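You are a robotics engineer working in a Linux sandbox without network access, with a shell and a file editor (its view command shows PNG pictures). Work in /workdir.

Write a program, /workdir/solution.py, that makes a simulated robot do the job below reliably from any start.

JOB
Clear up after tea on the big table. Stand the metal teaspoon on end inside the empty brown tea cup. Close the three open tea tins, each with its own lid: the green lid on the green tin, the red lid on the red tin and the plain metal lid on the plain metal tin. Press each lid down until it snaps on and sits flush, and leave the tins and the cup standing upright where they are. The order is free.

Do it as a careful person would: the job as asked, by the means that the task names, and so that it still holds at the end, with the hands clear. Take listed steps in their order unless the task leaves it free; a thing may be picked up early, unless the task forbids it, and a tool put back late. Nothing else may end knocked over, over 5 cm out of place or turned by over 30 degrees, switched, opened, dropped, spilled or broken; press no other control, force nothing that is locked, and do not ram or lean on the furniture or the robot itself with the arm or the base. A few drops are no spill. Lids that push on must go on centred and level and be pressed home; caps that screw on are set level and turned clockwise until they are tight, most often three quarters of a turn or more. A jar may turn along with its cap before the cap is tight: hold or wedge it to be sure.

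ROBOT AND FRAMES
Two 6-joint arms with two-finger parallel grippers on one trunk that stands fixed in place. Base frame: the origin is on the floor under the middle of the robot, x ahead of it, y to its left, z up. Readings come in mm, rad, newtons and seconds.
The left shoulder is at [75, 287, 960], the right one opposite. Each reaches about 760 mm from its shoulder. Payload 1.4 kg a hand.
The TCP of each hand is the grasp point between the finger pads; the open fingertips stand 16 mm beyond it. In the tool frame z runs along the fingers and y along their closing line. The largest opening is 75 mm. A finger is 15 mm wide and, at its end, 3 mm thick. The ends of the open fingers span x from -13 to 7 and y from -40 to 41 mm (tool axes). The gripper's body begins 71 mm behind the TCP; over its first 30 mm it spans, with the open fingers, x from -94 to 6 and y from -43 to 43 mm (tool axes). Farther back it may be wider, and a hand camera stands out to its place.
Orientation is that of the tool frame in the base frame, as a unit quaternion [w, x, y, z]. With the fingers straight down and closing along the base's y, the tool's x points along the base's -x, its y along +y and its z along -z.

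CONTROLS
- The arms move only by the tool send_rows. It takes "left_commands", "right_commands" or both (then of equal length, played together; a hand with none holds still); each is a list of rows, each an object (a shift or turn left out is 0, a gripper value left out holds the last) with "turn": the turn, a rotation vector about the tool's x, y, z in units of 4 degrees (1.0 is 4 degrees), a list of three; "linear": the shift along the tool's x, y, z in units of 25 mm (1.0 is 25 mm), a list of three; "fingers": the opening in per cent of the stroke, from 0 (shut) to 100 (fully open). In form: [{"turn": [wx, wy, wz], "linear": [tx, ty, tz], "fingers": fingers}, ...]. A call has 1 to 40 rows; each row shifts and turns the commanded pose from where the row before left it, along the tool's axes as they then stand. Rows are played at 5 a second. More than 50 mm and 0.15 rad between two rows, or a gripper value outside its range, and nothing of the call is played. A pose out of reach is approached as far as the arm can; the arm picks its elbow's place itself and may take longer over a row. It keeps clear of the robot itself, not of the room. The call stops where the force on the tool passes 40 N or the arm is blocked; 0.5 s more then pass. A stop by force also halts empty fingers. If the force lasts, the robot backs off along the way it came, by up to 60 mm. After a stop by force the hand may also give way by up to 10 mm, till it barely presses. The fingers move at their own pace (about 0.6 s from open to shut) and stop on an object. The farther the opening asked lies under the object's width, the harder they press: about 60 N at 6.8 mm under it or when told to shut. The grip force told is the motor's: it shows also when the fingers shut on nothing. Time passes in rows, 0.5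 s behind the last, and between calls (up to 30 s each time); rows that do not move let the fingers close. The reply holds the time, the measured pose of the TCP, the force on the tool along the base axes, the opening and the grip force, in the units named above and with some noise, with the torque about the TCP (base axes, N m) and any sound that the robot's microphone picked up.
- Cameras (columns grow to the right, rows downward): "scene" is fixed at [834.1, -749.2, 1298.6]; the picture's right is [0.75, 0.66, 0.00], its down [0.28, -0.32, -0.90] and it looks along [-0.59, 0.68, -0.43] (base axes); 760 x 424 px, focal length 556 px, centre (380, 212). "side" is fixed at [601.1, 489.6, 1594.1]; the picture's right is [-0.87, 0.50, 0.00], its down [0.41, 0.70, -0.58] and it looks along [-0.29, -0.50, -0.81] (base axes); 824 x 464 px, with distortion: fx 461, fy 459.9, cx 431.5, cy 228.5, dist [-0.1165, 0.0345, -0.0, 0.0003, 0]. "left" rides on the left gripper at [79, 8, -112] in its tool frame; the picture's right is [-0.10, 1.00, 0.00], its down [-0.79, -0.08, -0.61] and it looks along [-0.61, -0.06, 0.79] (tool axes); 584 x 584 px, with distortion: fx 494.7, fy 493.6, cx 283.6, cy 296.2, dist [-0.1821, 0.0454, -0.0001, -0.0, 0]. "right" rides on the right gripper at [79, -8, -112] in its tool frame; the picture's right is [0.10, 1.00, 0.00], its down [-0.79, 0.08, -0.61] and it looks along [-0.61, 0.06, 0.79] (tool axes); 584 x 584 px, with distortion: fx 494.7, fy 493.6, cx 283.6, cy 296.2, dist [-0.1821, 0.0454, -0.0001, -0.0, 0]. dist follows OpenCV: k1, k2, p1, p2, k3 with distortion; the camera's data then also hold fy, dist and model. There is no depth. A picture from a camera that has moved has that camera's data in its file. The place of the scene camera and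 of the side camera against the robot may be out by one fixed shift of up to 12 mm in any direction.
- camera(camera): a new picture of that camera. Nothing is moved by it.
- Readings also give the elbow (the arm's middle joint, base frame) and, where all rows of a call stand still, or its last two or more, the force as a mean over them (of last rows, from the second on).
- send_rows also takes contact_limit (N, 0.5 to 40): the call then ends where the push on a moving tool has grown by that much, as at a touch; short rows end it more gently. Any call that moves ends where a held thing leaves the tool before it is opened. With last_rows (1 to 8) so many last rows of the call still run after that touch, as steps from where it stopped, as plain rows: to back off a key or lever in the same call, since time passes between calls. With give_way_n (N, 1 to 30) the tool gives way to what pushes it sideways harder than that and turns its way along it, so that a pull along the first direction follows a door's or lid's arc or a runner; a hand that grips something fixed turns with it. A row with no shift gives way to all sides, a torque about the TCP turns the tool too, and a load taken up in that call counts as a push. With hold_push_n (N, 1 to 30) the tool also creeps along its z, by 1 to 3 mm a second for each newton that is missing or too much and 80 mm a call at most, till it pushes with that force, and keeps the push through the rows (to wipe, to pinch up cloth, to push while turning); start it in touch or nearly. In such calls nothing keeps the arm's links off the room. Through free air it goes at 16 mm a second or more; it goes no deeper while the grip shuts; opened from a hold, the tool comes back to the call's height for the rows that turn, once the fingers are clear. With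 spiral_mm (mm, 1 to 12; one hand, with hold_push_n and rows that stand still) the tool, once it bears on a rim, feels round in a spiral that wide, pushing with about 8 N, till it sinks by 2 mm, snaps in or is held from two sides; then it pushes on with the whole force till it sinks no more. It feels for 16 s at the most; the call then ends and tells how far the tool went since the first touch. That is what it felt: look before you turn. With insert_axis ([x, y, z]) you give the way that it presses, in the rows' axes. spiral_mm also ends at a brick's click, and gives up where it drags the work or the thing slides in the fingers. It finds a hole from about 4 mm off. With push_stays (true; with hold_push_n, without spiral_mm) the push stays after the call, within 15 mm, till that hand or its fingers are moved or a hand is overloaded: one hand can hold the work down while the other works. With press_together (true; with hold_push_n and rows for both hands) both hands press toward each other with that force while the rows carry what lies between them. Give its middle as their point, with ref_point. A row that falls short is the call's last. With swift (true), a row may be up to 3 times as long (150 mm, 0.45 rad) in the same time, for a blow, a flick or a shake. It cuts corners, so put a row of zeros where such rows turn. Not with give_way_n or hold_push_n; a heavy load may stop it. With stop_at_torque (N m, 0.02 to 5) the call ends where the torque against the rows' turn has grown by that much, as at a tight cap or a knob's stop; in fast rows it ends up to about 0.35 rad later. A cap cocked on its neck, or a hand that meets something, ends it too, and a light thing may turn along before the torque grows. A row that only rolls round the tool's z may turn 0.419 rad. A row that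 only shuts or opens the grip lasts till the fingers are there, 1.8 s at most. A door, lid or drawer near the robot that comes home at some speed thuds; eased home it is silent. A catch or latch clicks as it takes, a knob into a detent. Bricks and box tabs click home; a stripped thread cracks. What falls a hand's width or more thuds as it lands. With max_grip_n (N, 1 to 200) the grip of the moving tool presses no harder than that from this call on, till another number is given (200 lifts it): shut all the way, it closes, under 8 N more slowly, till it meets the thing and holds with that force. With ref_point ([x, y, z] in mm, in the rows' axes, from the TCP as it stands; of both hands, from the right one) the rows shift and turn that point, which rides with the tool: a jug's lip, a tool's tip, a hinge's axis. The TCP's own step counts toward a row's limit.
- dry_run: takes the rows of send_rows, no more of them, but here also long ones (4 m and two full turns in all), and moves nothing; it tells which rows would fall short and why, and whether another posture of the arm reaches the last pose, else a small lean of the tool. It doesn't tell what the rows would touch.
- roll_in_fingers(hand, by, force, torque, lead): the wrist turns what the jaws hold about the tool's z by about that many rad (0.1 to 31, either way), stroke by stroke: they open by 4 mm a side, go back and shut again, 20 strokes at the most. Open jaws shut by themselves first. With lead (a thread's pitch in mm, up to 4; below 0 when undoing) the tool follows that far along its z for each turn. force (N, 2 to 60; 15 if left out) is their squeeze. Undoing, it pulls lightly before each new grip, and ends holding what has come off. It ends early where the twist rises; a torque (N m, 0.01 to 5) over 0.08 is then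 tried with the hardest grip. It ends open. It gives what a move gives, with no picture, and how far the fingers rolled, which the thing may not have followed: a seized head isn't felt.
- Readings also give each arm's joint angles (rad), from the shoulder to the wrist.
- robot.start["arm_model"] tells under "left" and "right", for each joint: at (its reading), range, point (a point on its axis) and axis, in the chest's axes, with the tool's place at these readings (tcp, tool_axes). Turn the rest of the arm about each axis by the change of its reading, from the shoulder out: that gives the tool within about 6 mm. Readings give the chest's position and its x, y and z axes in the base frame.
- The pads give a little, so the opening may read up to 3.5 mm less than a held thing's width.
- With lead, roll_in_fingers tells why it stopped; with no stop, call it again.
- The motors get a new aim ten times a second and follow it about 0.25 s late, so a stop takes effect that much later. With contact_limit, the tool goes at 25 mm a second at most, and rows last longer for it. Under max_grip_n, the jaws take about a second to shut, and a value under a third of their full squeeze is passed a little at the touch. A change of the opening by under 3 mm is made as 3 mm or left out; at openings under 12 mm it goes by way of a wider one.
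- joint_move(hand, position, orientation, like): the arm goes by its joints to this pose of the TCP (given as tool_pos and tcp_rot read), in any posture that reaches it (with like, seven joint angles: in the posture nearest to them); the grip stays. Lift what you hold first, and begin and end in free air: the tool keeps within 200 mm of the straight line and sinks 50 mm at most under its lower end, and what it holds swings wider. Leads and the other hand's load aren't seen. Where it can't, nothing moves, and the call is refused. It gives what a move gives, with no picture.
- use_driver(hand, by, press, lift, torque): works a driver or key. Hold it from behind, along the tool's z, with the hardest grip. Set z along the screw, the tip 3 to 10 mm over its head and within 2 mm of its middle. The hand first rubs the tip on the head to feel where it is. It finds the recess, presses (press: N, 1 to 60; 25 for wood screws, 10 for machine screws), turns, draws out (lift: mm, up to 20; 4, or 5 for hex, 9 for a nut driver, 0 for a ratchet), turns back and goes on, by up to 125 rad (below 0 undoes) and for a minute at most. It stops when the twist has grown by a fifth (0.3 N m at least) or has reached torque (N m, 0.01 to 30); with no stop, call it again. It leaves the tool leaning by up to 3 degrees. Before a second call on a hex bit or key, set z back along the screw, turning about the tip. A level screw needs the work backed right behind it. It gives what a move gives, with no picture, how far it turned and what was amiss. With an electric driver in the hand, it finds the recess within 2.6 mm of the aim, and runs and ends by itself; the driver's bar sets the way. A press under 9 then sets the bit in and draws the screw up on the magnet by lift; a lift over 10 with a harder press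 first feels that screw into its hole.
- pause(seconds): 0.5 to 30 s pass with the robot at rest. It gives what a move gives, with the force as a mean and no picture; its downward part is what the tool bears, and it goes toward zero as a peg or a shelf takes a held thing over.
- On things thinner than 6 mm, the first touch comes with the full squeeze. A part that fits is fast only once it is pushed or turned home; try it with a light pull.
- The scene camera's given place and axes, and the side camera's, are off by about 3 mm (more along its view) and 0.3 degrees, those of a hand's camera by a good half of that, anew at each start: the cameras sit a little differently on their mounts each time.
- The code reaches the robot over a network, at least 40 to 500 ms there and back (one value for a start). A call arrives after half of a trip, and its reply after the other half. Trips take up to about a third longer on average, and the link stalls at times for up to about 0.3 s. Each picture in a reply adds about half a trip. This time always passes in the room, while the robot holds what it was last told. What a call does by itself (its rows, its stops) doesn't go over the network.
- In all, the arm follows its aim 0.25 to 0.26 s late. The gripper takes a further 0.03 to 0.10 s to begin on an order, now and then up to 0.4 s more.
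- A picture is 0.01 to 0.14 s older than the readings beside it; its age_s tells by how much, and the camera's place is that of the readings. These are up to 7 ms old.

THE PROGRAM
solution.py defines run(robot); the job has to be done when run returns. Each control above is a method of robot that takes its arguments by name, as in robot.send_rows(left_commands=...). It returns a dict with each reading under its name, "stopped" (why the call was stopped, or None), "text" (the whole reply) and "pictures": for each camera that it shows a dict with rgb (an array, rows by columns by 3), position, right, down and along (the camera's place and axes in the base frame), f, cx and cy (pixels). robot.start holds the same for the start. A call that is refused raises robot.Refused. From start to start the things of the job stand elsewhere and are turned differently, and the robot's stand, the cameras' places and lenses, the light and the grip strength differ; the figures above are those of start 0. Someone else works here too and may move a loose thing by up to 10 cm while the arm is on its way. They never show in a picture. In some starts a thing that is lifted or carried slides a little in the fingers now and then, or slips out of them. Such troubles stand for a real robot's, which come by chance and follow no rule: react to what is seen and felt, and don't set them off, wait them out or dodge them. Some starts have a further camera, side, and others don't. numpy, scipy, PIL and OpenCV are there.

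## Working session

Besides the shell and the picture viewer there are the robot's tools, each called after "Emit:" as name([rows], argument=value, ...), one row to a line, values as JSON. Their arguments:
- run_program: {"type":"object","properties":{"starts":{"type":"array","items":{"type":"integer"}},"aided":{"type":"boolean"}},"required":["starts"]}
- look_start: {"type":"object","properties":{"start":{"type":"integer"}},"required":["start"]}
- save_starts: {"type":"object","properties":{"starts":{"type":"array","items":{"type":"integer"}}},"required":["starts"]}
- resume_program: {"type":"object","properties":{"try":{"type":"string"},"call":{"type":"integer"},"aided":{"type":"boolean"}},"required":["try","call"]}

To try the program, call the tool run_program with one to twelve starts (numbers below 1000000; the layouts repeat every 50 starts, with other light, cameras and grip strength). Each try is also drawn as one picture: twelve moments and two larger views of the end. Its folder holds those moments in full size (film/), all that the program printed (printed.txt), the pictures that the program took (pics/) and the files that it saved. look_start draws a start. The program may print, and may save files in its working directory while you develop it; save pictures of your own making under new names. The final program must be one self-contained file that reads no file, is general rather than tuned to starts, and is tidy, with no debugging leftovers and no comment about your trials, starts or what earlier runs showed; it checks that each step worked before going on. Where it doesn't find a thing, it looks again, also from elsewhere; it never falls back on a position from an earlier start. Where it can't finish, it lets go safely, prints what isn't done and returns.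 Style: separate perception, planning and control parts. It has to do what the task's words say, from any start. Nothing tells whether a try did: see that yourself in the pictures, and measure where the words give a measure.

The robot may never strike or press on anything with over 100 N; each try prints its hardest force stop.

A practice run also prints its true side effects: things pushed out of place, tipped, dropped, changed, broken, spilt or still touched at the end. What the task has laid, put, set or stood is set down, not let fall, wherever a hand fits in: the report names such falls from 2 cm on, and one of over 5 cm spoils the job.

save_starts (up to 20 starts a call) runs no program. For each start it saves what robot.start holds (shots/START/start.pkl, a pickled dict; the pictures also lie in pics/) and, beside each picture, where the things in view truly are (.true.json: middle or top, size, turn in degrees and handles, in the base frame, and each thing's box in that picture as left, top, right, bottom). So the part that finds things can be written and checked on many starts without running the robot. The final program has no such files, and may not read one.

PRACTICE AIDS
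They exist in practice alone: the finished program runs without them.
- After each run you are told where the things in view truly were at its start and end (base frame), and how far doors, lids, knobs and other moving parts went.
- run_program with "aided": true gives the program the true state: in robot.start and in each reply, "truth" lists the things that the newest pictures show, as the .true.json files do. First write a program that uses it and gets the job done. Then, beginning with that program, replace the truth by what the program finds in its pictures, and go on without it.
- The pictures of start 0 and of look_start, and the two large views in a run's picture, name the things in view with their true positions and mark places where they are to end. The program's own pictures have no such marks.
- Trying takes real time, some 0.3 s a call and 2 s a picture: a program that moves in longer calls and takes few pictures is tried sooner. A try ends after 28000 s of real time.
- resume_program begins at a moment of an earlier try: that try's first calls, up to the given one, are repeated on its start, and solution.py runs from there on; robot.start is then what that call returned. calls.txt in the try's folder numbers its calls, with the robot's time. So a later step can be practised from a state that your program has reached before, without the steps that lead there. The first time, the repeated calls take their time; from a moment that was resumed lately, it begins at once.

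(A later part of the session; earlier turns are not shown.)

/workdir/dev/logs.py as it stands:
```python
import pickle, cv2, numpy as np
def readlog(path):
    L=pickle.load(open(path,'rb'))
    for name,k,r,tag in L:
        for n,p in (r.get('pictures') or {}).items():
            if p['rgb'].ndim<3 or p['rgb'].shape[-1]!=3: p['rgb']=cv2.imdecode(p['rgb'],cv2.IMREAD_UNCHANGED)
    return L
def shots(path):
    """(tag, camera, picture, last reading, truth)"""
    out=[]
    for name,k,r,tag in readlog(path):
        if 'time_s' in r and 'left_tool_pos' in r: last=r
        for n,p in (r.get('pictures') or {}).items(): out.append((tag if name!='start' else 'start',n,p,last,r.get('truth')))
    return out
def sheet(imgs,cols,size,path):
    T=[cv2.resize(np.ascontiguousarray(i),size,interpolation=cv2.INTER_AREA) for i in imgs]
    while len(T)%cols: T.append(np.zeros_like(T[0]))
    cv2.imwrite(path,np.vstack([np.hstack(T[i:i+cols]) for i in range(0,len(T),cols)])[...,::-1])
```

```bash
cd /workdir && cat dev/src/30_plan.py; cat dev/rec.py
```

```text
# ============================================================ planning

CLEAR_HEIGHT = TABLE + 165.0
NO_LOAD = np.zeros((0, 3))
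GRIP_DEPTH = 5.0
LID_PITCHES = np.array([30, 35, 25, 40, 20]) * DEG
HANDLE_OPENING, BOWL_OPENING = 28.0, 50.0
CUP_DEPTH = 69.0
CUP_ENTRY = CUP_DEPTH + 15.0
GOOD, FAIR, POOR = 16.0, 8.0, -12.0
CAMERA_HULL = np.array(list(product((-24, 24), (-24, 24), (2, -28))), float)
WRIST_HULL = np.array(list(product((-80, 0), (-36, 36), (-100, -200))), float)


def wire(hulls):
    """Points on all the lines between the corners of each of some convex bodies."""
    lines = [np.linspace(a, b, 2 + int(length(b - a) / 20)) for hull in hulls for a, b in combinations(hull, 2)]
    return np.unique(np.vstack(lines).round(), axis=0)


class LidPlan(NamedTuple):
    merit: float
    side: str
    yaw: float
    pitch: float


class SpoonGrip(NamedTuple):
    """A grip on the spoon at along, facing its bowl (1) or its handle's end (-1).

    The hand leans along the spoon by pitch and, in tight places, to the side by roll.
    """
    facing: int
    pitch: float
    along: float
    roll: float = 0.0

    @property
    def opening(self):
        return HANDLE_OPENING if self.along < SPOON.NECK else BOWL_OPENING

    @property
    def awkwardness(self):
        """The middle of the handle is the surest place to hold."""
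        return np.interp(self.along, (-56, -42, -28, -10, 8, SPOON.BOWL), (7, 2, 0, 0, 2, 6)) + 12 * abs(self.roll)

    @property
    def suits_cup(self):
        return self.facing > 0 and not self.roll and SPOON.TIP - self.along > CUP_DEPTH + 25

    def held(self):
        """The spoon's pose in the tool frame, if the fingertips were on the table as they shut."""
        axes = rot_x(self.roll) @ hand_axes(0.0 if self.facing > 0 else np.pi, self.pitch)
        tips = np.array(list(product((-7, 7), (-self.opening / 2, self.opening / 2), [16]))) @ axes.T
        pos = np.array([self.along - 11 * axes[0, 2], -11 * axes[1, 2], 0.5 - tips[:, 2].min()])
        return Pose(pos, axes).inverse()

    def load(self):
        return self.held().apply(SPOON.hull())

    def hand_for(self, spoon):
        return Pose(spoon.pos, spoon.axes).then(self.held().inverse())


class SpoonPlan(NamedTuple):
    """With lay_at, the spoon is only laid down there, to be taken anew."""
    merit: float
    side: str
    grip: SpoonGrip
    lay_at: Pose


def gap_to(posts, points):
    """The least distance from points to upright cylinders; below zero inside."""
    out = length(points[:, None, :2] - posts[:, :2]) - posts[:, 2]
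    over = points[:, None, 2] - posts[:, 3]
    return np.min(np.where((out > 0) & (over > 0), np.hypot(out, over), np.maximum(out, over)), initial=np.inf)


def lid_way(top, yaw, pitch):
    """Hand poses at a lid with its top there: to look at it, just behind it, and round it."""
    grasp = Pose(top - GRIP_DEPTH * UP, hand_axes(yaw, pitch))
    behind = grasp.shifted(-35 * heading(yaw))
    return behind.shifted(48 * UP), behind, grasp


def lid_in_hand(pitch):
    return lid_way(np.zeros(3), 0.0, pitch)[2].inverse().then(standing(np.zeros(3)))


def spoon_in_cup(rim, yaw, lean):
    """The spoon with its bowl on the cup's bottom and its handle leaning away from yaw, just off the rim."""
    axes = rot_z(yaw) @ rot_y(np.pi / 2 - lean)
    tip = rim - CUP_DEPTH * UP + max(CUP_DEPTH * np.tan(lean) - 19, 0.0) * heading(yaw)
    return Pose(tip - axes @ [SPOON.TIP, 0, SPOON.bowl_height], axes)


class Planner:
    """Chooses poses that one arm reaches and in which its hand keeps clear of the things on the table."""

    def __init__(self, model, scene):
        self.model, self.scene = model, scene
        self.failed_grips = []
        camera = model.mount.apply(CAMERA_HULL)
        stalk = np.vstack([camera[camera[:, 2] < model.mount.pos[2]], [[0, -20, -110], [0, 20, -110]]])
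        self.hands = {opening: wire([WRIST_HULL, camera, stalk] + gripper_hulls(opening))
                      for opening in (OPEN, HANDLE_OPENING, BOWL_OPENING)}

    def hover(self, pose, load=NO_LOAD):
        """A pose above the given one, drawn in if need be, with hand and load over everything on the table."""
        lowest = pose.apply(np.vstack([self.hands[OPEN], load]))[:, 2].min()
        above = pose.shifted(max(CLEAR_HEIGHT - lowest, 0.0) * UP)
        inward = -heading(self.model.bearing(pose.pos))
        choices = (above.shifted(back * inward) for back in range(0, 150, 20))
        return next((choice for choice in choices if self.model.room(choice) > 0.03), above)

    def viewpoint(self, point, yaw, height=345.0):
        """A reachable pose with the camera that high over the table and the point in its clear field, or None."""
        for pitch in np.arange(10, 45, 8) * DEG:
            axes = hand_axes(yaw, pitch)
            sight = axes @ rot_y(-20 * DEG) @ UP
            eye = point + sight * (TABLE + height - point[2]) / sight[2]
            pose = Pose(eye - axes @ self.model.mount.pos, axes)
            if self.model.room(pose) > 0.1:
                return pose
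        return None

    def merit(self, way, target, place, opening=OPEN, load=NO_LOAD):
        """How good it is to come down from above and go through the poses of way; -inf if out of reach.

        It counts the gap to other things and to the table, the joints' room, and how far the hand
        juts out behind the target, where things stand that are not known.
        """
        room = min(self.model.room(pose) for pose in way)
        if room < 0.03:
            return -np.inf
        above = self.hover(way[0], load)
        if self.model.room(above) < 0.03:
            return -np.inf
        way = [Pose(pos, above.axes) for pos in np.linspace(above.pos, way[0].pos, 4)[1:-1]] + list(way)
        hand = self.hands[opening]
        points = np.vstack([pose.apply(np.vstack([hand, load])) for pose in way])
        bulk = np.vstack([pose.apply(hand[hand[:, 2] < -35]) for pose in way])
        gap = min(gap_to(self.scene.posts(target), points), gap_to(self.scene.posts(), bulk), bulk[:, 2].min() - TABLE)
        return min(gap, 10 + 0.5 * (gap - 10), 18) + 30 * min(room, 0.2) - 0.3 * self.jut(points, place) - 6

    def jut(self, points, place):
        limit = max(self.scene.depth(place) + 45, self.scene.back())
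        return np.max(self.scene.depth(points[points[:, 2] < TABLE + 200]), initial=limit) - limit

    def approach(self, name, top, pitch, load=NO_LOAD):
        """The best (merit, yaw) for taking a lid whose top is there, or for bringing it there as a load."""
        bearing = self.model.bearing(top)
        far = 0.02 * (length(top - self.model.kinematics.foot) - 450)
        options = []
        for turn in np.arange(-100, 101, 10) * DEG:
            way = lid_way(top, bearing + turn, pitch)
            merit = self.merit(way[::2] if len(load) else way, name, top, load=load)
            options.append((merit - 7 * abs(turn) - far, bearing + turn))
        return max(options)

    def onto_tin(self, tin, pitch, load):
        return self.approach(tin, self.scene.places[tin] + LID_RISE * UP, pitch, load)

    def lay_lid(self, lid, top, pitch, load):
        """The top and the yaw for laying a lid down: where it lay or, if that is no longer clear, beside it."""
        options = []
        for place in [top] + [spot.pos for spot in self.scene.spots_near(top, [0.0], 20 * circle(UP, 4))][:20]:
            merit, yaw = self.approach(lid, place, pitch, load)
            options.append((merit, place, yaw))
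            if merit > 0:
                break
        return max(options, key=lambda option: option[0])[1:]

    def plan_lid(self, lid, tin):
        plans = []
        for pitch in LID_PITCHES:
            taking, yaw = self.approach(lid, self.scene.places[lid], pitch)
            setting, _ = self.onto_tin(tin, pitch, lid_in_hand(pitch).apply(self.scene.shapes[lid].hull()))
            merit = 0.75 * min(taking, setting) + 0.25 * max(taking, setting) - 0.25 * abs(pitch / DEG - 30)
            plans.append(LidPlan(merit, self.model.side, yaw, pitch))
            if merit > GOOD:
                break
        return max(plans)

    def plan_press(self, tin):
        options = [(*self.approach(tin, self.scene.places[tin], pitch), pitch) for pitch in LID_PITCHES]
        return max(LidPlan(merit - 0.25 * abs(pitch / DEG - 25), self.model.side, yaw, pitch)
                   for merit, yaw, pitch in options)

    def at_spoon(self, grip, spoon):
        """The merit of taking the spoon, or laying it down, in that pose with that grip."""
        merit = self.merit([grip.hand_for(spoon)], "spoon", self.scene.spoon.pos, grip.opening, grip.load())
        return merit - grip.awkwardness - 2 * self.failed_grips.count(grip)

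    def low_way(self, grip, start, goal, place, rises=(0, 15, 35, 70)):
        """The lowest clear way that takes the spoon from start to over a goal near place; empty if there is none."""
        body, posts = np.vstack([self.hands[grip.opening], grip.load()]), self.scene.posts("spoon")
        lows = [pose.apply(body)[:, 2].min() for pose in (start, goal)]
        farthest = max(self.scene.spoon.pos, place, key=self.scene.depth)
        for rise in rises:
            way = [pose.shifted((max(lows) + rise - low) * UP) for pose, low in zip((start, goal), lows)]
            if self.model.room(way[1]) > 0.03 and gap_to(posts, way[1].apply(body)) > 14:
                poses = [self.model.between(*way, part) for part in np.linspace(0.05, 1, 16)]
                points = np.vstack([pose.apply(body) for pose in poses])
                gap = min(gap_to(posts, points), points[:, 2].min() - TABLE)
                if gap > 14 and min(map(self.model.room, poses)) > 0.03 and self.jut(points, farthest) < 20:
                    return way
        return []

    def toward_cup(self, grip, start, in_cup):
        """A low way that brings the spoon level toward the cup and farther onto the table; may be empty."""
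        def safety(spoon, rise=0):
            nearest_to_edge = self.scene.depth(spoon.apply(np.outer([0, 2 * SPOON.END], [1, 0, 0]))).min()
            return nearest_to_edge - 0.1 * length(spoon.pos - in_cup.pos) - rise

        def turned(place, more=0.0):
            """The spoon lying level, with the wrist rolled about as the cup needs it."""
            swing = self.model.bearing(place) - self.model.bearing(in_cup.pos)
            return Pose(np.append(place[:2], TABLE + 25), rot_z(yaw_of(in_cup.axes[:, 0]) + swing + more))

        shifts = np.array(list(product(range(-180, 61, 20), range(-320, 121, 40), [0]))) @ self.scene.table_axes.T
        spoons = [turned(in_cup.pos + shift, more) for shift, more in product(shifts, (0, 20 * DEG, -20 * DEG))]
        as_it_is = min(safety(self.scene.spoon), safety(turned(self.scene.spoon.pos)))
        options = [(spoon, rise) for spoon, rise in product(spoons, (0, 25))
                   if safety(spoon, rise) > as_it_is and self.scene.depth(spoon.pos - self.scene.spoon.pos) > -15]
        entry = grip.hand_for(in_cup).shifted(CUP_ENTRY * UP)
        for spoon, rise in sorted(options, key=lambda option: -safety(*option)):
            way = self.low_way(grip, start, grip.hand_for(spoon), in_cup.pos, [rise])
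            if way and self.low_way(grip, way[1], entry, in_cup.pos):
                return way
        return []

    def into_cup(self, grip):
        """The best (merit, yaw, lean) for standing the spoon in the cup from that grip."""
        rim, options = self.scene.places["cup"], []
        if self.viewpoint(rim, self.model.bearing(rim)) is None:
            return -np.inf, 0.0, 0.0
        for yaw, lean in product(np.arange(0, 360, 15) * DEG, np.array([12, 20, 26]) * DEG):
            hand = grip.hand_for(spoon_in_cup(rim, yaw, lean))
            merit = self.merit([hand.shifted(CUP_ENTRY * UP), hand], "cup", rim, grip.opening, grip.load())
            options.append((merit - 0.15 * abs(lean / DEG - 20) - 2 * abs(self.model.joints(hand)[5]), yaw, lean))
        return max(options)


def spoon_grips():
    pitches, places = np.arange(-16, 33, 8) * DEG, (-28.0, -42.0, -56.0, -10.0, 8.0, SPOON.BOWL)
    choices = [*product((1, -1), pitches, places),
               *product((1, -1), pitches[::2], places[3:], (-12 * DEG, 12 * DEG)),
               *product((1, -1), pitches[:5:2], places[3:], (-24 * DEG, 24 * DEG))]
    return [SpoonGrip(*choice) for choice in choices]


def plan_spoon(takers, planners, scene):
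    """How one of the takers is to take the spoon: to stand it in the cup, or else to lay it down more handily."""
    grips = list(product(planners, spoon_grips()))
    for_cup = [(planner.into_cup(grip)[0], planner, grip) for planner, grip in grips if grip.suits_cup]
    for_cup = sorted((entry for entry in for_cup if entry[0] > 0), key=lambda entry: -entry[0])

    def direct(spoon, allowed):
        best = SpoonPlan(-np.inf, "", None, None)
        for merit, planner, grip in for_cup:
            if merit > best.merit and planner in allowed:
                best = max(best, SpoonPlan(min(merit, planner.at_spoon(grip, spoon)), planner.model.side, grip, None),
                           key=lambda plan: plan.merit)
        return best

    best = direct(scene.spoon, takers)
    takes = [(planner.at_spoon(grip, scene.spoon), planner, grip) for planner, grip in grips if planner in takers]
    takes = sorted(takes, key=lambda entry: -entry[0])[:8]
    ends = np.outer([SPOON.END, SPOON.BOWL], [1, 0, 0])
    for spoon in scene.spots_near(scene.spoon.pos, np.arange(0, 360, 30) * DEG, ends):
        if best.merit > FAIR:
            break
        later = direct(spoon, planners).merit
        for merit, planner, grip in takes:
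            if min(merit, later) - 3 > best.merit:
                merit = min(merit, later, planner.at_spoon(grip, spoon)) - 3
                best = max(best, SpoonPlan(merit, planner.model.side, grip, spoon), key=lambda plan: plan.merit)
    return best



import pickle as _pk, traceback as _tb
np.set_printoptions(precision=1, suppress=True, linewidth=200, legacy='1.25')
def note(*a):
    s=' '.join(f'{x:.2f}' if isinstance(x,float) else str(x) for x in a)
    REC.notes.append(f'[{len(REC.log)-1}] '+s); REC.log.append(('note',{}, {},s)) if False else None
class _Rec:
    def __init__(s, robot):
        s._r = robot; s.start = robot.start; s.Refused = robot.Refused; s.log = [('start', {}, robot.start, '')]; s.tag=''; s.notes=[]
    def __getattr__(s, name):
        fn = getattr(s._r, name)
        def call(**k):
            r = fn(**k)
            c = dict(r)
            if c.get('pictures'):
                c['pictures'] = {n: {**p, 'rgb': cv2.imencode('.png', p['rgb'])[1]} for n, p in c['pictures'].items()}
            s.log.append((name, k, c, s.tag))
            if r.get('stopped') or r.get('heard'): note('!!', r.get('stopped'), r.get('heard'))
            return r
        return call
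_run = run
_print = print
def print(*a): note('PRINT',*a); _print(*a)
def run(robot):
    global REC
    REC = r = _Rec(robot)
    try: _run(r)
    except Exception:
        note(_tb.format_exc()); raise
    finally:
        _pk.dump(r.log, open('log.pkl', 'wb')); open('notes.txt','w').write('\n'.join(r.notes)+'\n')
```

```bash
cd /workdir && cat dev/src/50_job.py
```

```text
# ============================================================ the job

COLOURS = ("green", "red", "metal")
ATTEMPTS = 5
ROUNDS = 9


class Hand:
    """One arm with its planner, and what it carries."""

    def __init__(self, arm, scene):
        self.arm, self.scene = arm, scene
        self.planner = Planner(arm.model, scene)
        self.outward = np.sign(arm.model.kinematics.foot[1])
        self.shape = self.held = None

    def load(self):
        return self.held.apply(self.shape.hull()) if self.held else NO_LOAD

    def lift(self):
        self.arm.move(self.arm.pose.shifted(25 * UP), step=8.0)

    def travel(self, goal):
        """Go up, over the things, and down to the goal."""
        ends = self.arm.pose, goal
        up, over = (self.planner.hover(pose, self.load()) for pose in ends)
        way = [pose for pose, end in zip((up, over), ends) if length(pose.pos - end.pos) > 3]
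        self.arm.move(*way, goal)

    def come_down(self, goal):
        self.arm.settle(goal.shifted((self.arm.pose.pos - goal.pos)[2] * UP), within=1.5, tries=3)
        self.arm.move(goal, step=5.0)
        self.arm.settle(goal, within=1.5, tries=2)

    def park(self):
        rest = Pose(self.arm.model.kinematics.foot + [200, 150 * self.outward, 40], hand_axes(0.0, 5 * DEG))
        if length(self.arm.pose.pos - rest.pos) > 40:
            self.travel(rest)

    def look(self):
        """A picture, with what a held lid hides left out."""
        view = self.arm.look()
        if isinstance(self.shape, Round):
            held = find_in_hand(view, self.shape, self.held)
            if held is None:
                raise Setback("the lid is not seen between the fingers")
            note('  held', held.pos, np.degrees(turn_of(turn_between(self.held.axes[:,2], held.axes[:,2]))))  #D
            self.held = held
            view.cover(view.hand.apply(self.load()))
        return view

    def look_at(self, point, yaw):
        """A picture of a point from above, in a list that is empty if the arm cannot get there."""
        pose = self.planner.viewpoint(point, yaw)
        if pose is None:
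            return []
        self.travel(pose)
        return [self.look()]

    def sweep(self, turn):
        """Pictures of this arm's half of the table."""
        points = ((370, 290, 14), (510, 290, 100), (510, 90, 100), (370, 90, 14))
        return [view for x, y, height in points
                for view in self.look_at(np.array([x, y * self.outward, TABLE + height]), -turn * self.outward)]

    def spot(self, name):
        """Look where a thing was and, if it is gone, round about."""
        place = self.scene.place_of(name)
        bearing = self.arm.model.bearing(place)
        for ahead, aside, turn in ((0, 0, 0), (-70, 0, 0), (60, 0, 0), (0, 80, -0.5), (0, -80, 0.5)):
            if name in self.scene.take_in(self.look_at(place + rot_z(bearing) @ [ahead, aside, 0], bearing + turn)):
                note('spot', name, self.scene.place_of(name), ahead, aside)  #D
                return
        self.scene.forget(name)
        raise Setback(f"the {name} is not where it was")

    def let_go(self, opening, retreat):
        self.shape = self.held = None
        self.arm.set_fingers(opening)
        self.arm.move(self.arm.pose.shifted(retreat), step=8.0)

    def put_down(self):
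        """As a last resort, lower what the hand holds till it rests on something, and let go."""
        height = self.arm.pose.apply(self.load())[:, 2].min() - TABLE
        with suppress(Setback):
            self.arm.move(self.arm.pose.shifted(-height * UP), step=4.0)
        self.let_go(min(self.arm.opening + 25, OPEN), 30 * UP)

    def press(self, seat):
        """Push down ever harder with the hand at that pose, till a snap is heard or the hand strays."""
        snaps = self.arm.snaps
        for force in range(4, 36, 3):
            with suppress(Setback):
                self.arm.bear(seat, force)
            astray = self.arm.pose.pos - seat.pos
            note('  press', force, astray)  #D
            if self.arm.snaps > snaps or length(astray[:2]) > 10 or astray[2] < -35:
                break
        for _ in range(2):
            self.arm.bear(seat, 1.0)

    def views_of_cup(self):
        """Pictures of the cup, taken as they are asked for: from where the hand is, then from other sides."""
        yield self.look()
        self.spot("cup")
        rim = self.scene.places["cup"]
        for turn in (0.0, 0.5, -0.5):
            yield from self.look_at(rim, self.arm.model.bearing(rim) + turn)

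    def sees_spoon_in_cup(self, times):
        """Whether that many pictures show the spoon standing in the cup."""
        for view in self.views_of_cup():
            cup = find_close_by(view, "cup", CUP, self.scene.places["cup"])
            note('  cup seen', cup is not None)  #D
            times -= cup is not None and handle_shows(view, cup.pos)
            if times == 0:
                return True
        return False


class Work:
    """Something done with one thing in one hand. After a setback, the thing is put back where it lay."""

    def __init__(self, hand, name):
        self.hand, self.arm, self.scene, self.name = hand, hand.arm, hand.scene, name

    def __enter__(self):
        return self

    def __exit__(self, kind, setback, trace):
        if kind is not Setback:
            return
        for _ in range(3):
            with suppress(Setback):
                self.give_up()
                return
        if self.hand.held:
            self.scene.forget(self.name)
            self.hand.put_down()

    def give_up(self):
        self.arm.send([Arm.REST] * 3)
        if self.hand.held and not self.still_held():
            note('LOST', self.name)  #D
            self.hand.shape = self.hand.held = None
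            self.scene.forget(self.name)
        if not self.hand.held:
            self.arm.set_fingers(min(self.arm.opening + 25, OPEN))
        self.hand.lift()
        self.arm.anchor()
        if self.hand.held:
            self.put_back()


class LidWork(Work):
    """Takes one lid to its tin and presses it home."""

    TILT = 6 * DEG
    SHORT = 4.5

    def __init__(self, hand, lid, tin, plan):
        super().__init__(hand, lid)
        self.tin, self.plan, self.yaw, self.pitch = tin, plan, plan.yaw, plan.pitch
        self.shape, self.lay_at = self.scene.shapes[lid], self.scene.places[lid]

    def still_held(self):
        return self.arm.opening > self.shape.radius

    def slide_round(self, rise):
        """Slide the open fingers round the lid from behind, which centres it; its pose in the hand, or None."""
        self.hand.travel(lid_way(self.scene.places[self.name], self.yaw, self.pitch)[0])
        fix = self.scene.confirm(self.hand.look(), self.name)
        if fix is None:
            raise Setback(f"the {self.name} is not where it was")
        note('lid', fix.pos, fix.score)  #D
        _, behind, grasp = lid_way(fix.pos + rise * UP, self.yaw, self.pitch)
        self.arm.move(behind, step=12.0)
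        self.arm.settle(behind)
        for _ in range(3):
            self.arm.move(grasp, step=3.0)
            self.arm.settle(grasp, within=2.0, tries=3)
            view = self.hand.look()
            held = find_in_hand(view, self.shape, lid_in_hand(self.pitch))
            if held is None:
                break
            grasp = lid_way(view.hand.apply(held.pos) + rise * UP, self.yaw, self.pitch)[2]
            note('  round', view.hand.apply(held.pos) - fix.pos, grasp.pos - view.hand.pos)  #D
            if length(grasp.pos - view.hand.pos) < 4.0:
                return held
        return None

    def take(self):
        self.arm.set_fingers(OPEN)
        held = self.slide_round(0.0) or self.slide_round(4.0)
        if held is None:
            raise Setback(f"the {self.name} did not come between the fingers")
        self.arm.set_fingers(0.0)
        if self.arm.opening < 2 * self.shape.radius - 7:
            raise Setback(f"the fingers missed the {self.name}")
        self.hand.shape, self.hand.held = self.shape, held
        self.scene.forget(self.name)
        self.hand.lift()

    def put_back(self):
        with suppress(Setback):
            self.hand.look()
        top, self.yaw = self.hand.planner.lay_lid(self.name, self.lay_at, self.pitch, self.hand.load())
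        goal = self.hand_with(top - self.shape.height * UP)
        self.hand.travel(goal.shifted(25 * UP))
        self.hand.come_down(goal)
        self.hand.let_go(OPEN, 15 * UP - 30 * heading(self.yaw))
        self.scene.places[self.name] = top

    def hand_with(self, mouth, tilt=0.0):
        """The hand's pose with the middle of the lid's mouth there and its near edge lowered by tilt."""
        axes = hand_axes(self.yaw, self.pitch)
        axis = np.cos(tilt) * UP - np.sin(tilt) * heading(self.yaw)
        axes = turn_between(axes @ self.hand.held.axes[:, 2], axis) @ axes
        return Pose(mouth - axes @ self.hand.held.apply(-self.shape.height * UP), axes)

    def mouth(self):
        return self.arm.pose.then(self.hand.held).apply(-self.shape.height * UP)

    def face_tin(self):
        """Carry the lid to just short of the tin; the middle of the tin's top, or None if it is not there."""
        merit, self.yaw = self.hand.planner.onto_tin(self.tin, self.pitch, self.hand.load())
        if merit < POOR:
            raise Setback(f"the {self.tin} cannot be reached with the lid")
        self.hand.travel(self.hand_with(self.scene.places[self.tin] - 35 * heading(self.yaw) + 27 * UP))
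        fix = self.scene.confirm(self.hand.look(), self.tin)
        note('tin', merit, fix and (fix.pos, round(fix.score,2), round(fix.seen,2)))  #D
        return fix and fix.pos

    def hook(self, top):
        """Hook the lid's near edge behind the neck and slide it on till it drops over; whether it did."""
        frame = rot_z(self.yaw)
        start = self.hand_with(top + frame @ [-self.SHORT, 0, 11], self.TILT)
        self.arm.move(start, step=8.0)
        self.arm.settle(start, within=2.5, tries=2)
        fix = fit(self.hand.look(), self.scene.shapes[self.tin], standing(top), (3.0, 3.0, 1.0), 0.3 * DEG)
        note('  tin again', fix.pos - top, fix.score, fix.seen)  #D
        if fix.score < 0.45:
            return False
        self.arm.move(self.hand_with(fix.pos + frame @ [-self.SHORT, 0, 0], self.TILT), step=3.0)
        for _ in range(20):
            ahead, aside, over = (self.mouth() - fix.pos) @ frame
            sag = (self.arm.pose.pos - self.arm.model.pose(self.arm.aim).pos)[2]
            note('  hook', np.array([ahead, aside, over, sag]))  #D
            if over < -9:
                return True
            if ahead > 7:
                break
            forward = 1.5 if over < 1 or sag > 12 else -0.5 * (ahead + self.SHORT)
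            self.arm.nudge(frame @ [forward, -0.5 * aside, -1.5 if sag < 14 else 0.0])
        return False

    def put_on(self):
        """Set the lid on the tin, press it down and let go."""
        for _ in range(ATTEMPTS):
            top = self.face_tin()
            if top is None:
                self.hand.spot(self.tin)
            elif self.hook(top):
                self.hand.press(self.hand_with(self.mouth()))
                self.hand.let_go(OPEN, 15 * UP - 40 * heading(self.yaw))
                return
            else:
                self.hand.lift()
        raise Setback(f"the {self.name} did not go onto the {self.tin}")


class PressWork(Work):
    """Presses a lid that lies on its tin home, with the fingertips from above."""

    FINGERTIP = np.array([7.0, 0.0, 16.0])

    def press(self, plan):
        self.arm.set_fingers(OPEN)
        self.hand.travel(lid_way(self.scene.places[self.name], plan.yaw, plan.pitch)[0])
        fix = self.scene.confirm(self.hand.look(), self.name)
        if fix is None:
            raise Setback(f"the {self.name} is not where it was")
        self.arm.set_fingers(36.0)
        axes = hand_axes(plan.yaw, plan.pitch)
        seat = Pose(fix.pos - axes @ self.FINGERTIP, axes)
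        self.arm.move(seat.shifted(15 * UP), step=8.0)
        self.hand.come_down(seat)
        self.hand.press(seat)
        self.hand.lift()
        self.hand.let_go(OPEN, -35 * heading(plan.yaw))


class SpoonWork(Work):
    """Takes the spoon by its handle and stands it in the cup, or lays it down more handily."""

    SINK = 5.0

    def __init__(self, hand, grip):
        super().__init__(hand, "spoon")
        self.grip = grip
        self.in_cup = self.earlier = None

    def still_held(self):
        return self.arm.opening > 0.5

    def take(self):
        self.arm.set_fingers(self.grip.opening)
        self.hand.travel(self.grip.hand_for(self.scene.spoon).shifted(30 * UP))
        fix = find_spoon_close_by(self.hand.look(), self.scene.spoon)
        if fix is None:
            raise Setback("the spoon is not where it was")
        self.scene.spoon = Pose(np.append(fix.pos[:2], TABLE), rot_z(yaw_of(fix.axes[:, 0])))
        goal = self.grip.hand_for(self.scene.spoon)
        self.hand.come_down(goal.shifted(-self.SINK * UP))
        if length(self.arm.pose.pos - goal.pos) > 9:
            raise Setback("the hand did not get down to the spoon")
        self.arm.set_fingers(0.0)
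        if not self.still_held():
            raise Setback("the fingers missed the spoon")
        self.hand.shape, self.hand.held = SPOON, self.grip.held()
        self.hand.lift()
        note('spoon grip', self.arm.opening)  #D
        self.hand.look()  #D

    def give_up(self):
        self.hand.planner.failed_grips.append(self.grip)
        super().give_up()

    def put_back(self):
        self.lay(self.scene.spoon)

    def carry(self, spoon, over):
        """Bring the spoon that far over a pose, no higher than the things on the way need."""
        goal = self.grip.hand_for(spoon).shifted(over * UP)
        way = self.hand.planner.low_way(self.grip, self.arm.pose, goal, spoon.pos)
        note('carry low', way and way[1].pos - goal.pos)  #D
        if way:
            self.arm.move(*way, goal)
        else:
            self.hand.travel(goal)

    def lay(self, spoon):
        self.carry(spoon, 25.0)
        self.hand.come_down(self.grip.hand_for(spoon))
        self.scene.spoon = spoon
        self.hand.let_go(self.grip.opening, 30 * UP)

    def find_cup(self):
        """See where the cup stands, and choose the pose that the spoon is to have in it."""
        self.hand.spot("cup")
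        self.earlier = self.arm.look_from_afar()
        merit, yaw, lean = self.hand.planner.into_cup(self.grip)
        note('into cup', merit, yaw / DEG, lean / DEG)  #D
        if merit < POOR:
            raise Setback("the cup cannot be reached with the spoon")
        self.in_cup = spoon_in_cup(self.scene.places["cup"], yaw, lean)

    def cup_has_gone(self):
        return cup_has_gone(self.earlier, self.arm.look_from_afar(), self.scene.places["cup"])

    def lower_into_cup(self):
        """Bring the spoon upright over the cup and lower it; whether the cup was still there."""
        goal = self.grip.hand_for(self.in_cup)
        self.carry(self.in_cup, CUP_ENTRY)
        self.arm.settle(goal.shifted(CUP_ENTRY * UP), within=2.0)
        self.hand.look()  #D
        if self.cup_has_gone():
            return False
        self.arm.move(goal.shifted(12 * UP), step=8.0)
        self.hand.come_down(goal)
        self.hand.look()  #D
        note('in cup', self.arm.pose.pos - goal.pos, self.arm.opening)  #D
        if not self.still_held() or length(self.arm.pose.pos - goal.pos) > 15:
            raise Setback("the spoon did not go into the cup")
        return True

    def stand(self):
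        way = self.hand.planner.toward_cup(self.grip, self.arm.pose, self.in_cup)
        note('swing', way and way[1].pos - self.arm.pose.pos)  #D
        self.arm.move(*way)
        for _ in range(ATTEMPTS):
            if self.lower_into_cup():
                break
            self.find_cup()
        else:
            raise Setback("the cup is not where it was")
        self.scene.forget("spoon")
        self.hand.let_go(self.grip.opening + 18, -45 * self.arm.pose.axes[:, 2] + 15 * UP)
        if not self.hand.sees_spoon_in_cup(1):
            raise Setback("the spoon is not seen in the cup")


class Job:
    def __init__(self, robot):
        arms = [Arm(robot, side) for side in ("left", "right")]
        self.scene = Scene([arm.model for arm in arms])
        self.hands = {arm.side: Hand(arm, self.scene) for arm in arms}
        self.planners = [hand.planner for hand in self.hands.values()]
        self.left_to_do = [f"{colour} tin" for colour in COLOURS] + ["spoon"]
        self.snapped = set()

    def use(self, side):
        """The hand of that side, with the other one out of its way."""
        for hand in self.hands.values():
            if hand.arm.side != side:
                hand.park()
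        return self.hands[side]

    def survey(self, turn):
        views = []
        for side in self.hands:
            hand = self.use(side)
            hand.arm.set_fingers(OPEN)
            own = hand.sweep(turn)
            centre_camera(hand.arm.model, own)
            views += own
        self.scene.take_in(views)
        note('survey', {k: v[:2].round() for k, v in self.scene.places.items()}, self.scene.place_of('spoon'))  #D

    def search(self, *names):
        """Survey the table, from ever other sides, till the named things are found."""
        for turn in (0.0, 0.5, -0.4, None):
            missing = [name for name in names if self.scene.place_of(name) is None]
            if missing and turn is None:
                raise Setback("not found: " + ", ".join(missing))
            if missing:
                self.survey(turn)

    def fresh_plan(self, name, make_plan):
        """The plan for a thing, made after the hand that is to carry it out has seen it from above.

        The first look may pass the thing on to the other hand; after the second, it stays with the hand that looked.
        """
        plan = make_plan(self.planners)
        for may_pass in (True, False):
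            if plan.merit < POOR:
                break
            hand = self.use(plan.side)
            hand.spot(name)
            plan = make_plan(self.planners if may_pass else [hand.planner])
            if plan.side == hand.arm.side and plan.merit >= POOR:
                note('plan', name, plan.side, plan.merit, (plan.yaw/DEG, plan.pitch/DEG) if name!='spoon' else (plan.grip, plan.lay_at and (plan.lay_at.pos, yaw_of(plan.lay_at.axes[:,0])/DEG)))  #D
                return plan
        raise Setback(f"no way to get at the {name}")

    def close(self, tin):
        lid = tin.replace("tin", "lid")
        if lid in self.scene.shapes:
            self.search(lid, tin)
            plan = self.fresh_plan(lid, lambda takers: max(planner.plan_lid(lid, tin) for planner in takers))
            hand = self.use(plan.side)
            snaps = hand.arm.snaps
            with LidWork(hand, lid, tin, plan) as work:
                work.take()
                work.put_on()
            self.scene.put_together(lid, tin)
        else:
            self.search(tin)
            plan = self.fresh_plan(tin, lambda takers: max(planner.plan_press(tin) for planner in takers))
            hand = self.use(plan.side)
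            snaps = hand.arm.snaps
            with PressWork(hand, tin) as work:
                work.press(plan)
        if hand.arm.snaps > snaps:
            self.snapped.add(tin)
        fix = self.scene.confirm(hand.look(), tin)
        note('closed', tin in self.snapped, fix and (fix.pos, fix.score))  #D
        if fix is None:
            hand.spot(tin)
        if tin not in self.snapped:
            raise Setback(f"the {lid} has not snapped on")
        self.left_to_do.remove(tin)

    def stand_spoon(self):
        """Take the spoon a step toward the cup. One that is nowhere on the table may have slipped into the cup."""
        self.search("cup")
        try:
            self.search("spoon")
        except Setback:
            if not self.use("left" if self.scene.places["cup"][1] > 0 else "right").sees_spoon_in_cup(2):
                raise
            self.left_to_do.remove("spoon")
            return
        plan = self.fresh_plan("spoon", lambda takers: plan_spoon(takers, self.planners, self.scene))
        with SpoonWork(self.use(plan.side), plan.grip) as work:
            if plan.lay_at:
                work.take()
                work.lay(plan.lay_at)
            else:
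                work.find_cup()
                work.take()
                work.stand()
                self.left_to_do.remove("spoon")

    def ease(self, name):
        """How easy a part of the job is as things stand. The spoon comes last, when the lids are out of its way."""
        lid = name.replace("tin", "lid")
        if {lid, name} <= set(self.scene.places):
            return max(planner.plan_lid(lid, name).merit for planner in self.planners)
        return -np.inf

    def do(self):
        for hand in self.hands.values():
            hand.arm.anchor()
        with suppress(Setback):
            self.search("spoon", *self.scene.shapes)
        self.scene.square_up()
        note('table', yaw_of(self.scene.table_axes[:, 0]) / DEG)  #D
        for _ in range(ROUNDS):
            this_round = list(self.left_to_do)
            while this_round and not any(hand.held for hand in self.hands.values()):
                name = max(this_round, key=self.ease)
                this_round.remove(name)
                try:
                    if name == "spoon":
                        self.stand_spoon()
                    else:
                        self.close(name)
                except Setback as setback:
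                    print(f"{name}: {setback}")
        for hand in self.hands.values():
            with suppress(Setback):
                hand.park()
        print("not done: " + ", ".join(self.left_to_do) if self.left_to_do else "all done")


def run(robot):
    Job(robot).do()
```

```bash
cd /workdir && cat dev/sheet.py; python dev/sheet.py /tmp/a.png 4 400 runs/044_start404/pics/0{18,21,23,26,29,33}_right.png runs/044_start404/pics/15{0,3}_right.png; cat runs/044_start404/pics/033_right.json; sed -n 15,45p runs/044_start404/calls.txt | cut -c1-200; cat dev/replay.py; ls dev
```

```text
import sys, cv2, numpy as np
out, cols, size = sys.argv[1], int(sys.argv[2]), int(sys.argv[3])
ims=[]
for p in sys.argv[4:]:
    im=cv2.imread(p); h,w=im.shape[:2]; s=size/max(h,w)
    im=cv2.resize(im,(int(w*s),int(h*s)),interpolation=cv2.INTER_AREA)
    c=np.zeros((size,size,3),np.uint8); c[:im.shape[0],:im.shape[1]]=im
    cv2.putText(c,p.split('/')[-1],(4,16),0,0.5,(255,255,0),1); ims.append(c)
while len(ims)%cols: ims.append(np.zeros_like(ims[0]))
cv2.imwrite(out,np.vstack([np.hstack(ims[i:i+cols]) for i in range(0,len(ims),cols)]))
{"position": [237.9, -277.3, 866.1], "right": [-0.2202, 0.9751, 0.0258], "down": [0.4156, 0.0698, 0.9068], "along": [0.8825, 0.2104, -0.4207], "f": 494.7, "cx": 283.6, "cy": 296.2, "fy": 493.6, "dist": [-0.1821, 0.0454, -0.0001, -0.0, 0], "model": "radial", "age_s": 0.054}15 21.1 s camera
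16 24.4 s send_rows
17 24.4 s camera
18 26.9 s send_rows
19 26.9 s camera
20 29.4 s send_rows
21 29.4 s camera
22 41.9 s send_rows
23 41.9 s camera
24 44.2 s send_rows
25 48.2 s send_rows
26 48.2 s camera
27 49.5 s send_rows
28 50.5 s send_rows
29 52.3 s send_rows
30 53.1 s joint_move
31 58.5 s send_rows
32 58.5 s camera
33 61.0 s send_rows
34 65.0 s send_rows
35 65.1 s camera
36 67.1 s send_rows
37 68.1 s send_rows
38 69.0 s send_rows
39 70.0 s send_rows
40 73.4 s send_rows
41 73.5 s camera
42 74.8 s send_rows
43 76.6 s send_rows
44 80.8 s send_rows
45 80.9 s camera
import sys,glob,types,numpy as np
sys.path.insert(0,'dev')
from logs import readlog
np.set_printoptions(precision=1,suppress=True,linewidth=220,legacy='1.25')
class End(Exception): pass
class Fake:
    class Refused(Exception): pass
    def __init__(s,path,stop=None):
        s.L=readlog(path); s.start=s.L[0][2]; s.i=0; s.stop=stop or len(s.L)
    def __getattr__(s,name):
        def call(**k):
            s.i+=1
            if s.i>=s.stop or s.L[s.i][0]!=name: raise End(s.i)
            return s.L[s.i][2]
        return call
def module(src='dev/src',note=None):
    m=types.ModuleType('m'); sys.modules['m']=m
    text=open(src).read() if src.endswith('.py') else ''.join(open(f).read() for f in sorted(glob.glob(src+'/*.py')))
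    text=text.split('\nimport pickle as _pk')[0]
    exec(compile(text,'sol','exec'),m.__dict__); m.note=note or (lambda *a:None)
    return m
b1.py
b2.py
b3.py
b4.py
ba.py
ba2.py
base0.py
build.sh
cups.py
e1.py
e2.py
e3.py
e4.py
e5.py
e6.py
e7.py
ends.py
err.pkl
err.py
err2.py
exlib.py
final_v26.py
final_v27.py
final_v28.py
final_v29.py
fit0.py
geo.py
kin.py
lib.py
logs.py
mkexp.py
moved.py
p.npy
rec.py
replay.py
sh.py
sheet.py
src
src_v1
src_v14
src_v23
src_v25
src_v25b
src_v26
src_v27
src_v28
src_v29
state.py
sum.py
t1.py
t10.py
t11.py
t12.py
t13.py
t14.py
t2.py
t20.py
t21.py
t22.py
t23.py
t24.py
t25.py
t26.py
t27.py
t28.py
t29.py
t3.py
t30.py
t31.py
t32.py
t33.py
t34.py
t4.py
t40.py
t41.py
t42.py
t43.py
t44.py
t45.py
t46.py
t47.py
t48.py
t49.py
t5.py
t50.py
t51.py
t52.py
t53.py
t54.py
t55.py
t56.py
t57.py
t6.py
t60.py
t61.py
t62.py
t63.py
t64.py
t65.py
t66.py
t67.py
t68.py
t69.py
t7.py
t70.py
t71.py
t72.py
t73.py
t74.py
t75.py
t76.py
t8.py
t9.py
tr.py
truth.py
unused.py
weak.py
x1.py
x2.py
x3.py
x4.py
x5.py
x6.py
x7.py
x8.py
```

View /tmp/a.png

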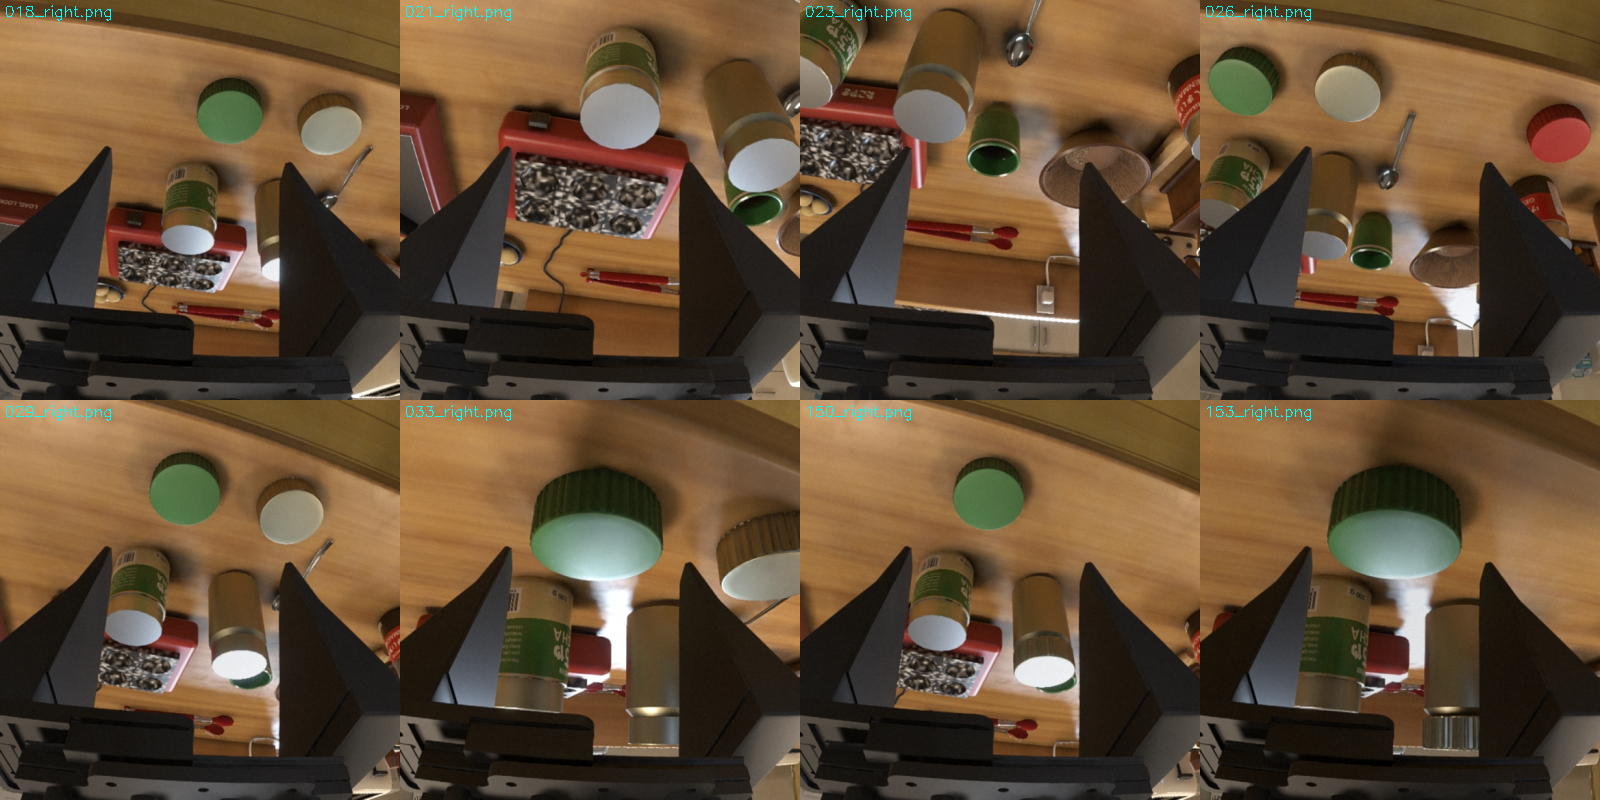

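```bash
cd /workdir && cat dev/moved.py | head -60; for f in t71 t72 t73 t74 t75 t76; do echo "== $f"; head -30 dev/$f.py; done; cat dev/logs.py; ls shots | head -70 | tr '\n' ' '
```

```text
import sys,glob
exec(open('/workdir/dev/lib.py').read())
for run in sys.argv[1:]:
    L=pickle.load(open(run+'/log.pkl','rb')); last={}; hands=None
    for i,(name,k,r,_) in enumerate(L):
        if 'left_tool_pos' in r: hands=[np.round(r[s+'_tool_pos']) for s in ('left','right')]
        if name not in('camera','start'): continue
        for n,t in true_things(r.get('truth') or []).items():
            c=np.array(t['centre'])
            if n in last and 20<length(c-last[n][1])<120 and abs(c[2]-last[n][1][2])<3 and c[2]<812: print(run[-11:],n,last[n],'->',i,c,hands)
            last[n]=(i,c,hands)
== t71
from replay import *
run=sys.argv[1]; m=module(run+'/solution.py'); R=Fake(run+'/log.pkl',int(sys.argv[2]))
old=m.Arm.bear
def bear(s,pose,force):
    try: old(s,pose,force)
    finally:
        r=s.reply; d=m.heading(s.model.bearing(pose.pos)); lev=s.model.kinematics.levers(s.joints)
        print(R.i,force,'q',np.degrees(s.joints),'pull mrad',(s.aim-s.joints)*1e3,'dev',np.array([(s.pose.pos-pose.pos)@d,(s.pose.pos-pose.pos)[2]]),'F',np.array([np.array(r[s.side+'_force'])@d,r[s.side+'_force'][2]]),'M %.2f'%(np.array(r[s.side+'_moment'])@np.cross(m.UP,d)),r.get('heard'))
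m.Arm.bear=bear
try: m.Job(R).do()
except End as e: print('end',e)
== t72
from replay import *
import pickle
from multiprocessing import Pool
def one(run):
    m=module(run+'/solution.py'); R=Fake(run+'/log.pkl'); out=[]
    old=m.Arm.bear; n=[0]
    def bear(s,pose,force):
        old(s,pose,force)
        r=s.reply; k=s.model.kinematics; p,ax,pts=k.frames(s.joints)
        tau=-(k.levers(s.joints)@np.array(r[s.side+'_force'])+ax@np.array(r[s.side+'_moment'])*1e3)
        d=m.heading(s.model.bearing(pose.pos))
        out.append((run,R.i,force,s.joints.copy(),s.aim-s.joints,tau,(s.pose.pos-pose.pos)@d,(s.pose.pos-pose.pos)[2],np.array(r[s.side+'_force'])@d,r[s.side+'_force'][2],k.levers(s.joints)@(-force*m.UP)))
    m.Arm.bear=bear
    def stop(s): raise End()
    m.Job.stand_spoon=stop
    import builtins; m.print=lambda *a:None
    try: m.Job(R).do()
    except End as e: pass
    return out
if __name__=='__main__':
    runs=[r[:-8] for r in sorted(glob.glob('runs/*/log.pkl')) if int(r[5:8])>=29]
    print(len(runs))
    with Pool(4) as P: res=P.map(one,runs)
    pickle.dump(sum(res,[]),open('/tmp/press.pkl','wb'))
== t73
import pickle,numpy as np,cv2
D=pickle.load(open('/tmp/press.pkl','rb'))
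pull=np.array([d[4] for d in D])*1e3; tau=np.array([d[5] for d in D])/1e3; want=np.array([d[10] for d in D])/1e3
far=np.array([d[0].endswith('033_start146') and d[1]>120 for d in D])
img=np.full((520,1500,3),255,np.uint8)
for k,j in enumerate((1,2,3)):
    A=np.c_[pull[:,j],np.ones(len(D))]; c=np.linalg.lstsq(A,tau[:,j],rcond=None)[0]
    print(j,'K',c[0]*1e3,'off',c[1],'res',np.std(A@c-tau[:,j]))
    x0,x1=pull[:,j].min(),pull[:,j].max(); y0,y1=tau[:,j].min(),tau[:,j].max()
    for x,y,f in zip(pull[:,j],tau[:,j],far):
        cv2.circle(img,(int(k*500+20+(x-x0)/(x1-x0)*460),int(490-(y-y0)/(y1-y0)*460)),4 if f else 2,(0,0,255) if f else (0,0,0),-1)
    cv2.putText(img,f'j{j} pull {x0:.0f}..{x1:.0f} tau {y0:.1f}..{y1:.1f}',(k*500+20,20),0,0.6,(255,0,0),1)
cv2.imwrite('/tmp/a.png',img)
np.set_printoptions(precision=2,suppress=True)
for d,f in zip(D,far):
    if f: print(d[1],d[2],d[4][1:4]*1e3,d[5][1:4]/1e3,d[10][1:4]/1e3)
== t74
import pickle,numpy as np
np.set_printoptions(precision=2,suppress=True,linewidth=200)
D=pickle.load(open('/tmp/press.pkl','rb'))
pull=np.array([d[4] for d in D])*1e3; tau=np.array([d[5] for d in D])/1e3; want=np.array([d[10] for d in D])/1e3
F=np.array([d[2] for d in D]); Fh=np.array([d[8] for d in D]); Fv=np.array([d[9] for d in D]); q=np.degrees([d[3] for d in D]); dev=np.array([d[6] for d in D])
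pitch=180-q[:,1:4].sum(1)
for f in sorted(set(F)):
    s=F==f
    print(f,s.sum(),'pull',pull[s,1:4].mean(0),'tau',tau[s,1:4].mean(0),'want',want[s,1:4].mean(0),'Fh %.1f +-%.1f Fv %.1f dev %.1f pitch %.1f'%(Fh[s].mean(),Fh[s].std(),Fv[s].mean(),dev[s].mean(),pitch[s].mean()))
res=tau[:,1:4]-pull[:,1:4]*[0.08,0.08,0.04]
print(np.corrcoef(res.T))
s=F>=13
for lo,hi in((20,27),(27,30),(30,33),(33,45)):
    t=s&(pitch>=lo)&(pitch<hi); print(lo,hi,t.sum(),pull[t,1:4].mean(0),tau[t,1:4].mean(0),want[t,1:4].mean(0),Fh[t].mean(),Fv[t].mean())
== t75
from replay import *
import time
run='runs/033_start219'; m=module(run+'/solution.py'); R=Fake(run+'/log.pkl',141)
old=m.plan_spoon
def ps(planners,scene):
    t=time.time(); p=old(planners,scene)
    print(R.i,scene.spoon.pos,'%.0f'%np.degrees(m.yaw_of(scene.spoon.axes[:,0])),p.side,'%.2f'%p.merit,p.grip,p.lay_at and (p.lay_at.pos,np.degrees(m.yaw_of(p.lay_at.axes[:,0]))),'%.1fs'%(time.time()-t))
    return p
m.plan_spoon=ps
try: m.Job(R).do()
except End as e: print('end',e)
run='runs/033_start146'; m=module(run+'/solution.py'); R=Fake(run+'/log.pkl',133)
J=m.Job(R)
try: J.do()
except End as e: print('end',e)
for p in J.planners:
    print(p.model.side,[(pitch,np.round(p.approach('metal tin',J.scene.places['metal tin'],pitch*m.DEG),1)) for pitch in (20,25,30,35,40)])
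== t76
from replay import *
import cv2
ims=[]
for run,stop in (('runs/040_start146',175),('runs/040_start219',168)):
    m=module(run+'/solution.py'); exec(open(run+'/solution.py').read().split('_press = Hand.press')[1].join(['_press = Hand.press','']),m.__dict__)
    R=Fake(run+'/log.pkl',stop); m.print=lambda *a:None
    J=m.Job(R); old=m.Scene.take_in
    def ti(s,views):
        if R.i>stop-13 and views and 'red tin' in s.places:
            v=views[0]; sh=s.shapes['red tin']; top=s.places['red tin']
            rp=m.ring_places(v,sh); near=[p for p in rp if m.length((p-top)[:2])<40]
            f=m.fit(v,sh,m.standing(near[0] if near else top),25.0,4*m.DEG)
            l,c,h=m.skin_colours(v,sh,f)
            print(R.i,'ring',len(near),'score %.2f seen %.2f'%(f.score,f.seen),f.pos-top,m.looks_like('red tin',v,sh,f),len(l),'red %.2f'%np.mean((h>0)&(h<50)&(c>28)))
            im=R.L[R.i][2]['pictures'][v.model.side]['rgb'][...,:3].copy()
            for p in v.project(f.pos+sh.outline(f.axes,v.eye-f.pos)[0]): cv2.circle(im,tuple(int(x) for x in p),1,(0,255,255),-1)
            ims.append(im)
        return old(s,views)
    m.Scene.take_in=ti
    try: J.do()
    except End as e: print('end',e)
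from logs import sheet
sheet(ims[:3]+ims[-5:-2],3,(420,420),'/tmp/a.png')
import pickle, cv2, numpy as np
def readlog(path):
    L=pickle.load(open(path,'rb'))
    for name,k,r,tag in L:
        for n,p in (r.get('pictures') or {}).items():
            if p['rgb'].ndim<3 or p['rgb'].shape[-1]!=3: p['rgb']=cv2.imdecode(p['rgb'],cv2.IMREAD_UNCHANGED)
    return L
def shots(path):
    """(tag, camera, picture, last reading, truth)"""
    out=[]
    for name,k,r,tag in readlog(path):
        if 'time_s' in r and 'left_tool_pos' in r: last=r
        for n,p in (r.get('pictures') or {}).items(): out.append((tag if name!='start' else 'start',n,p,last,r.get('truth')))
    return out
def sheet(imgs,cols,size,path):
    T=[cv2.resize(np.ascontiguousarray(i),size,interpolation=cv2.INTER_AREA) for i in imgs]
    while len(T)%cols: T.append(np.zeros_like(T[0]))
    cv2.imwrite(path,np.vstack([np.hstack(T[i:i+cols]) for i in range(0,len(T),cols)])[...,::-1])
0 1 10 11 12 13 14 15 16 17 18 19 2 20 21 22 23 24 25 26 27 28 29 3 4 5 6 7 8 9 
```

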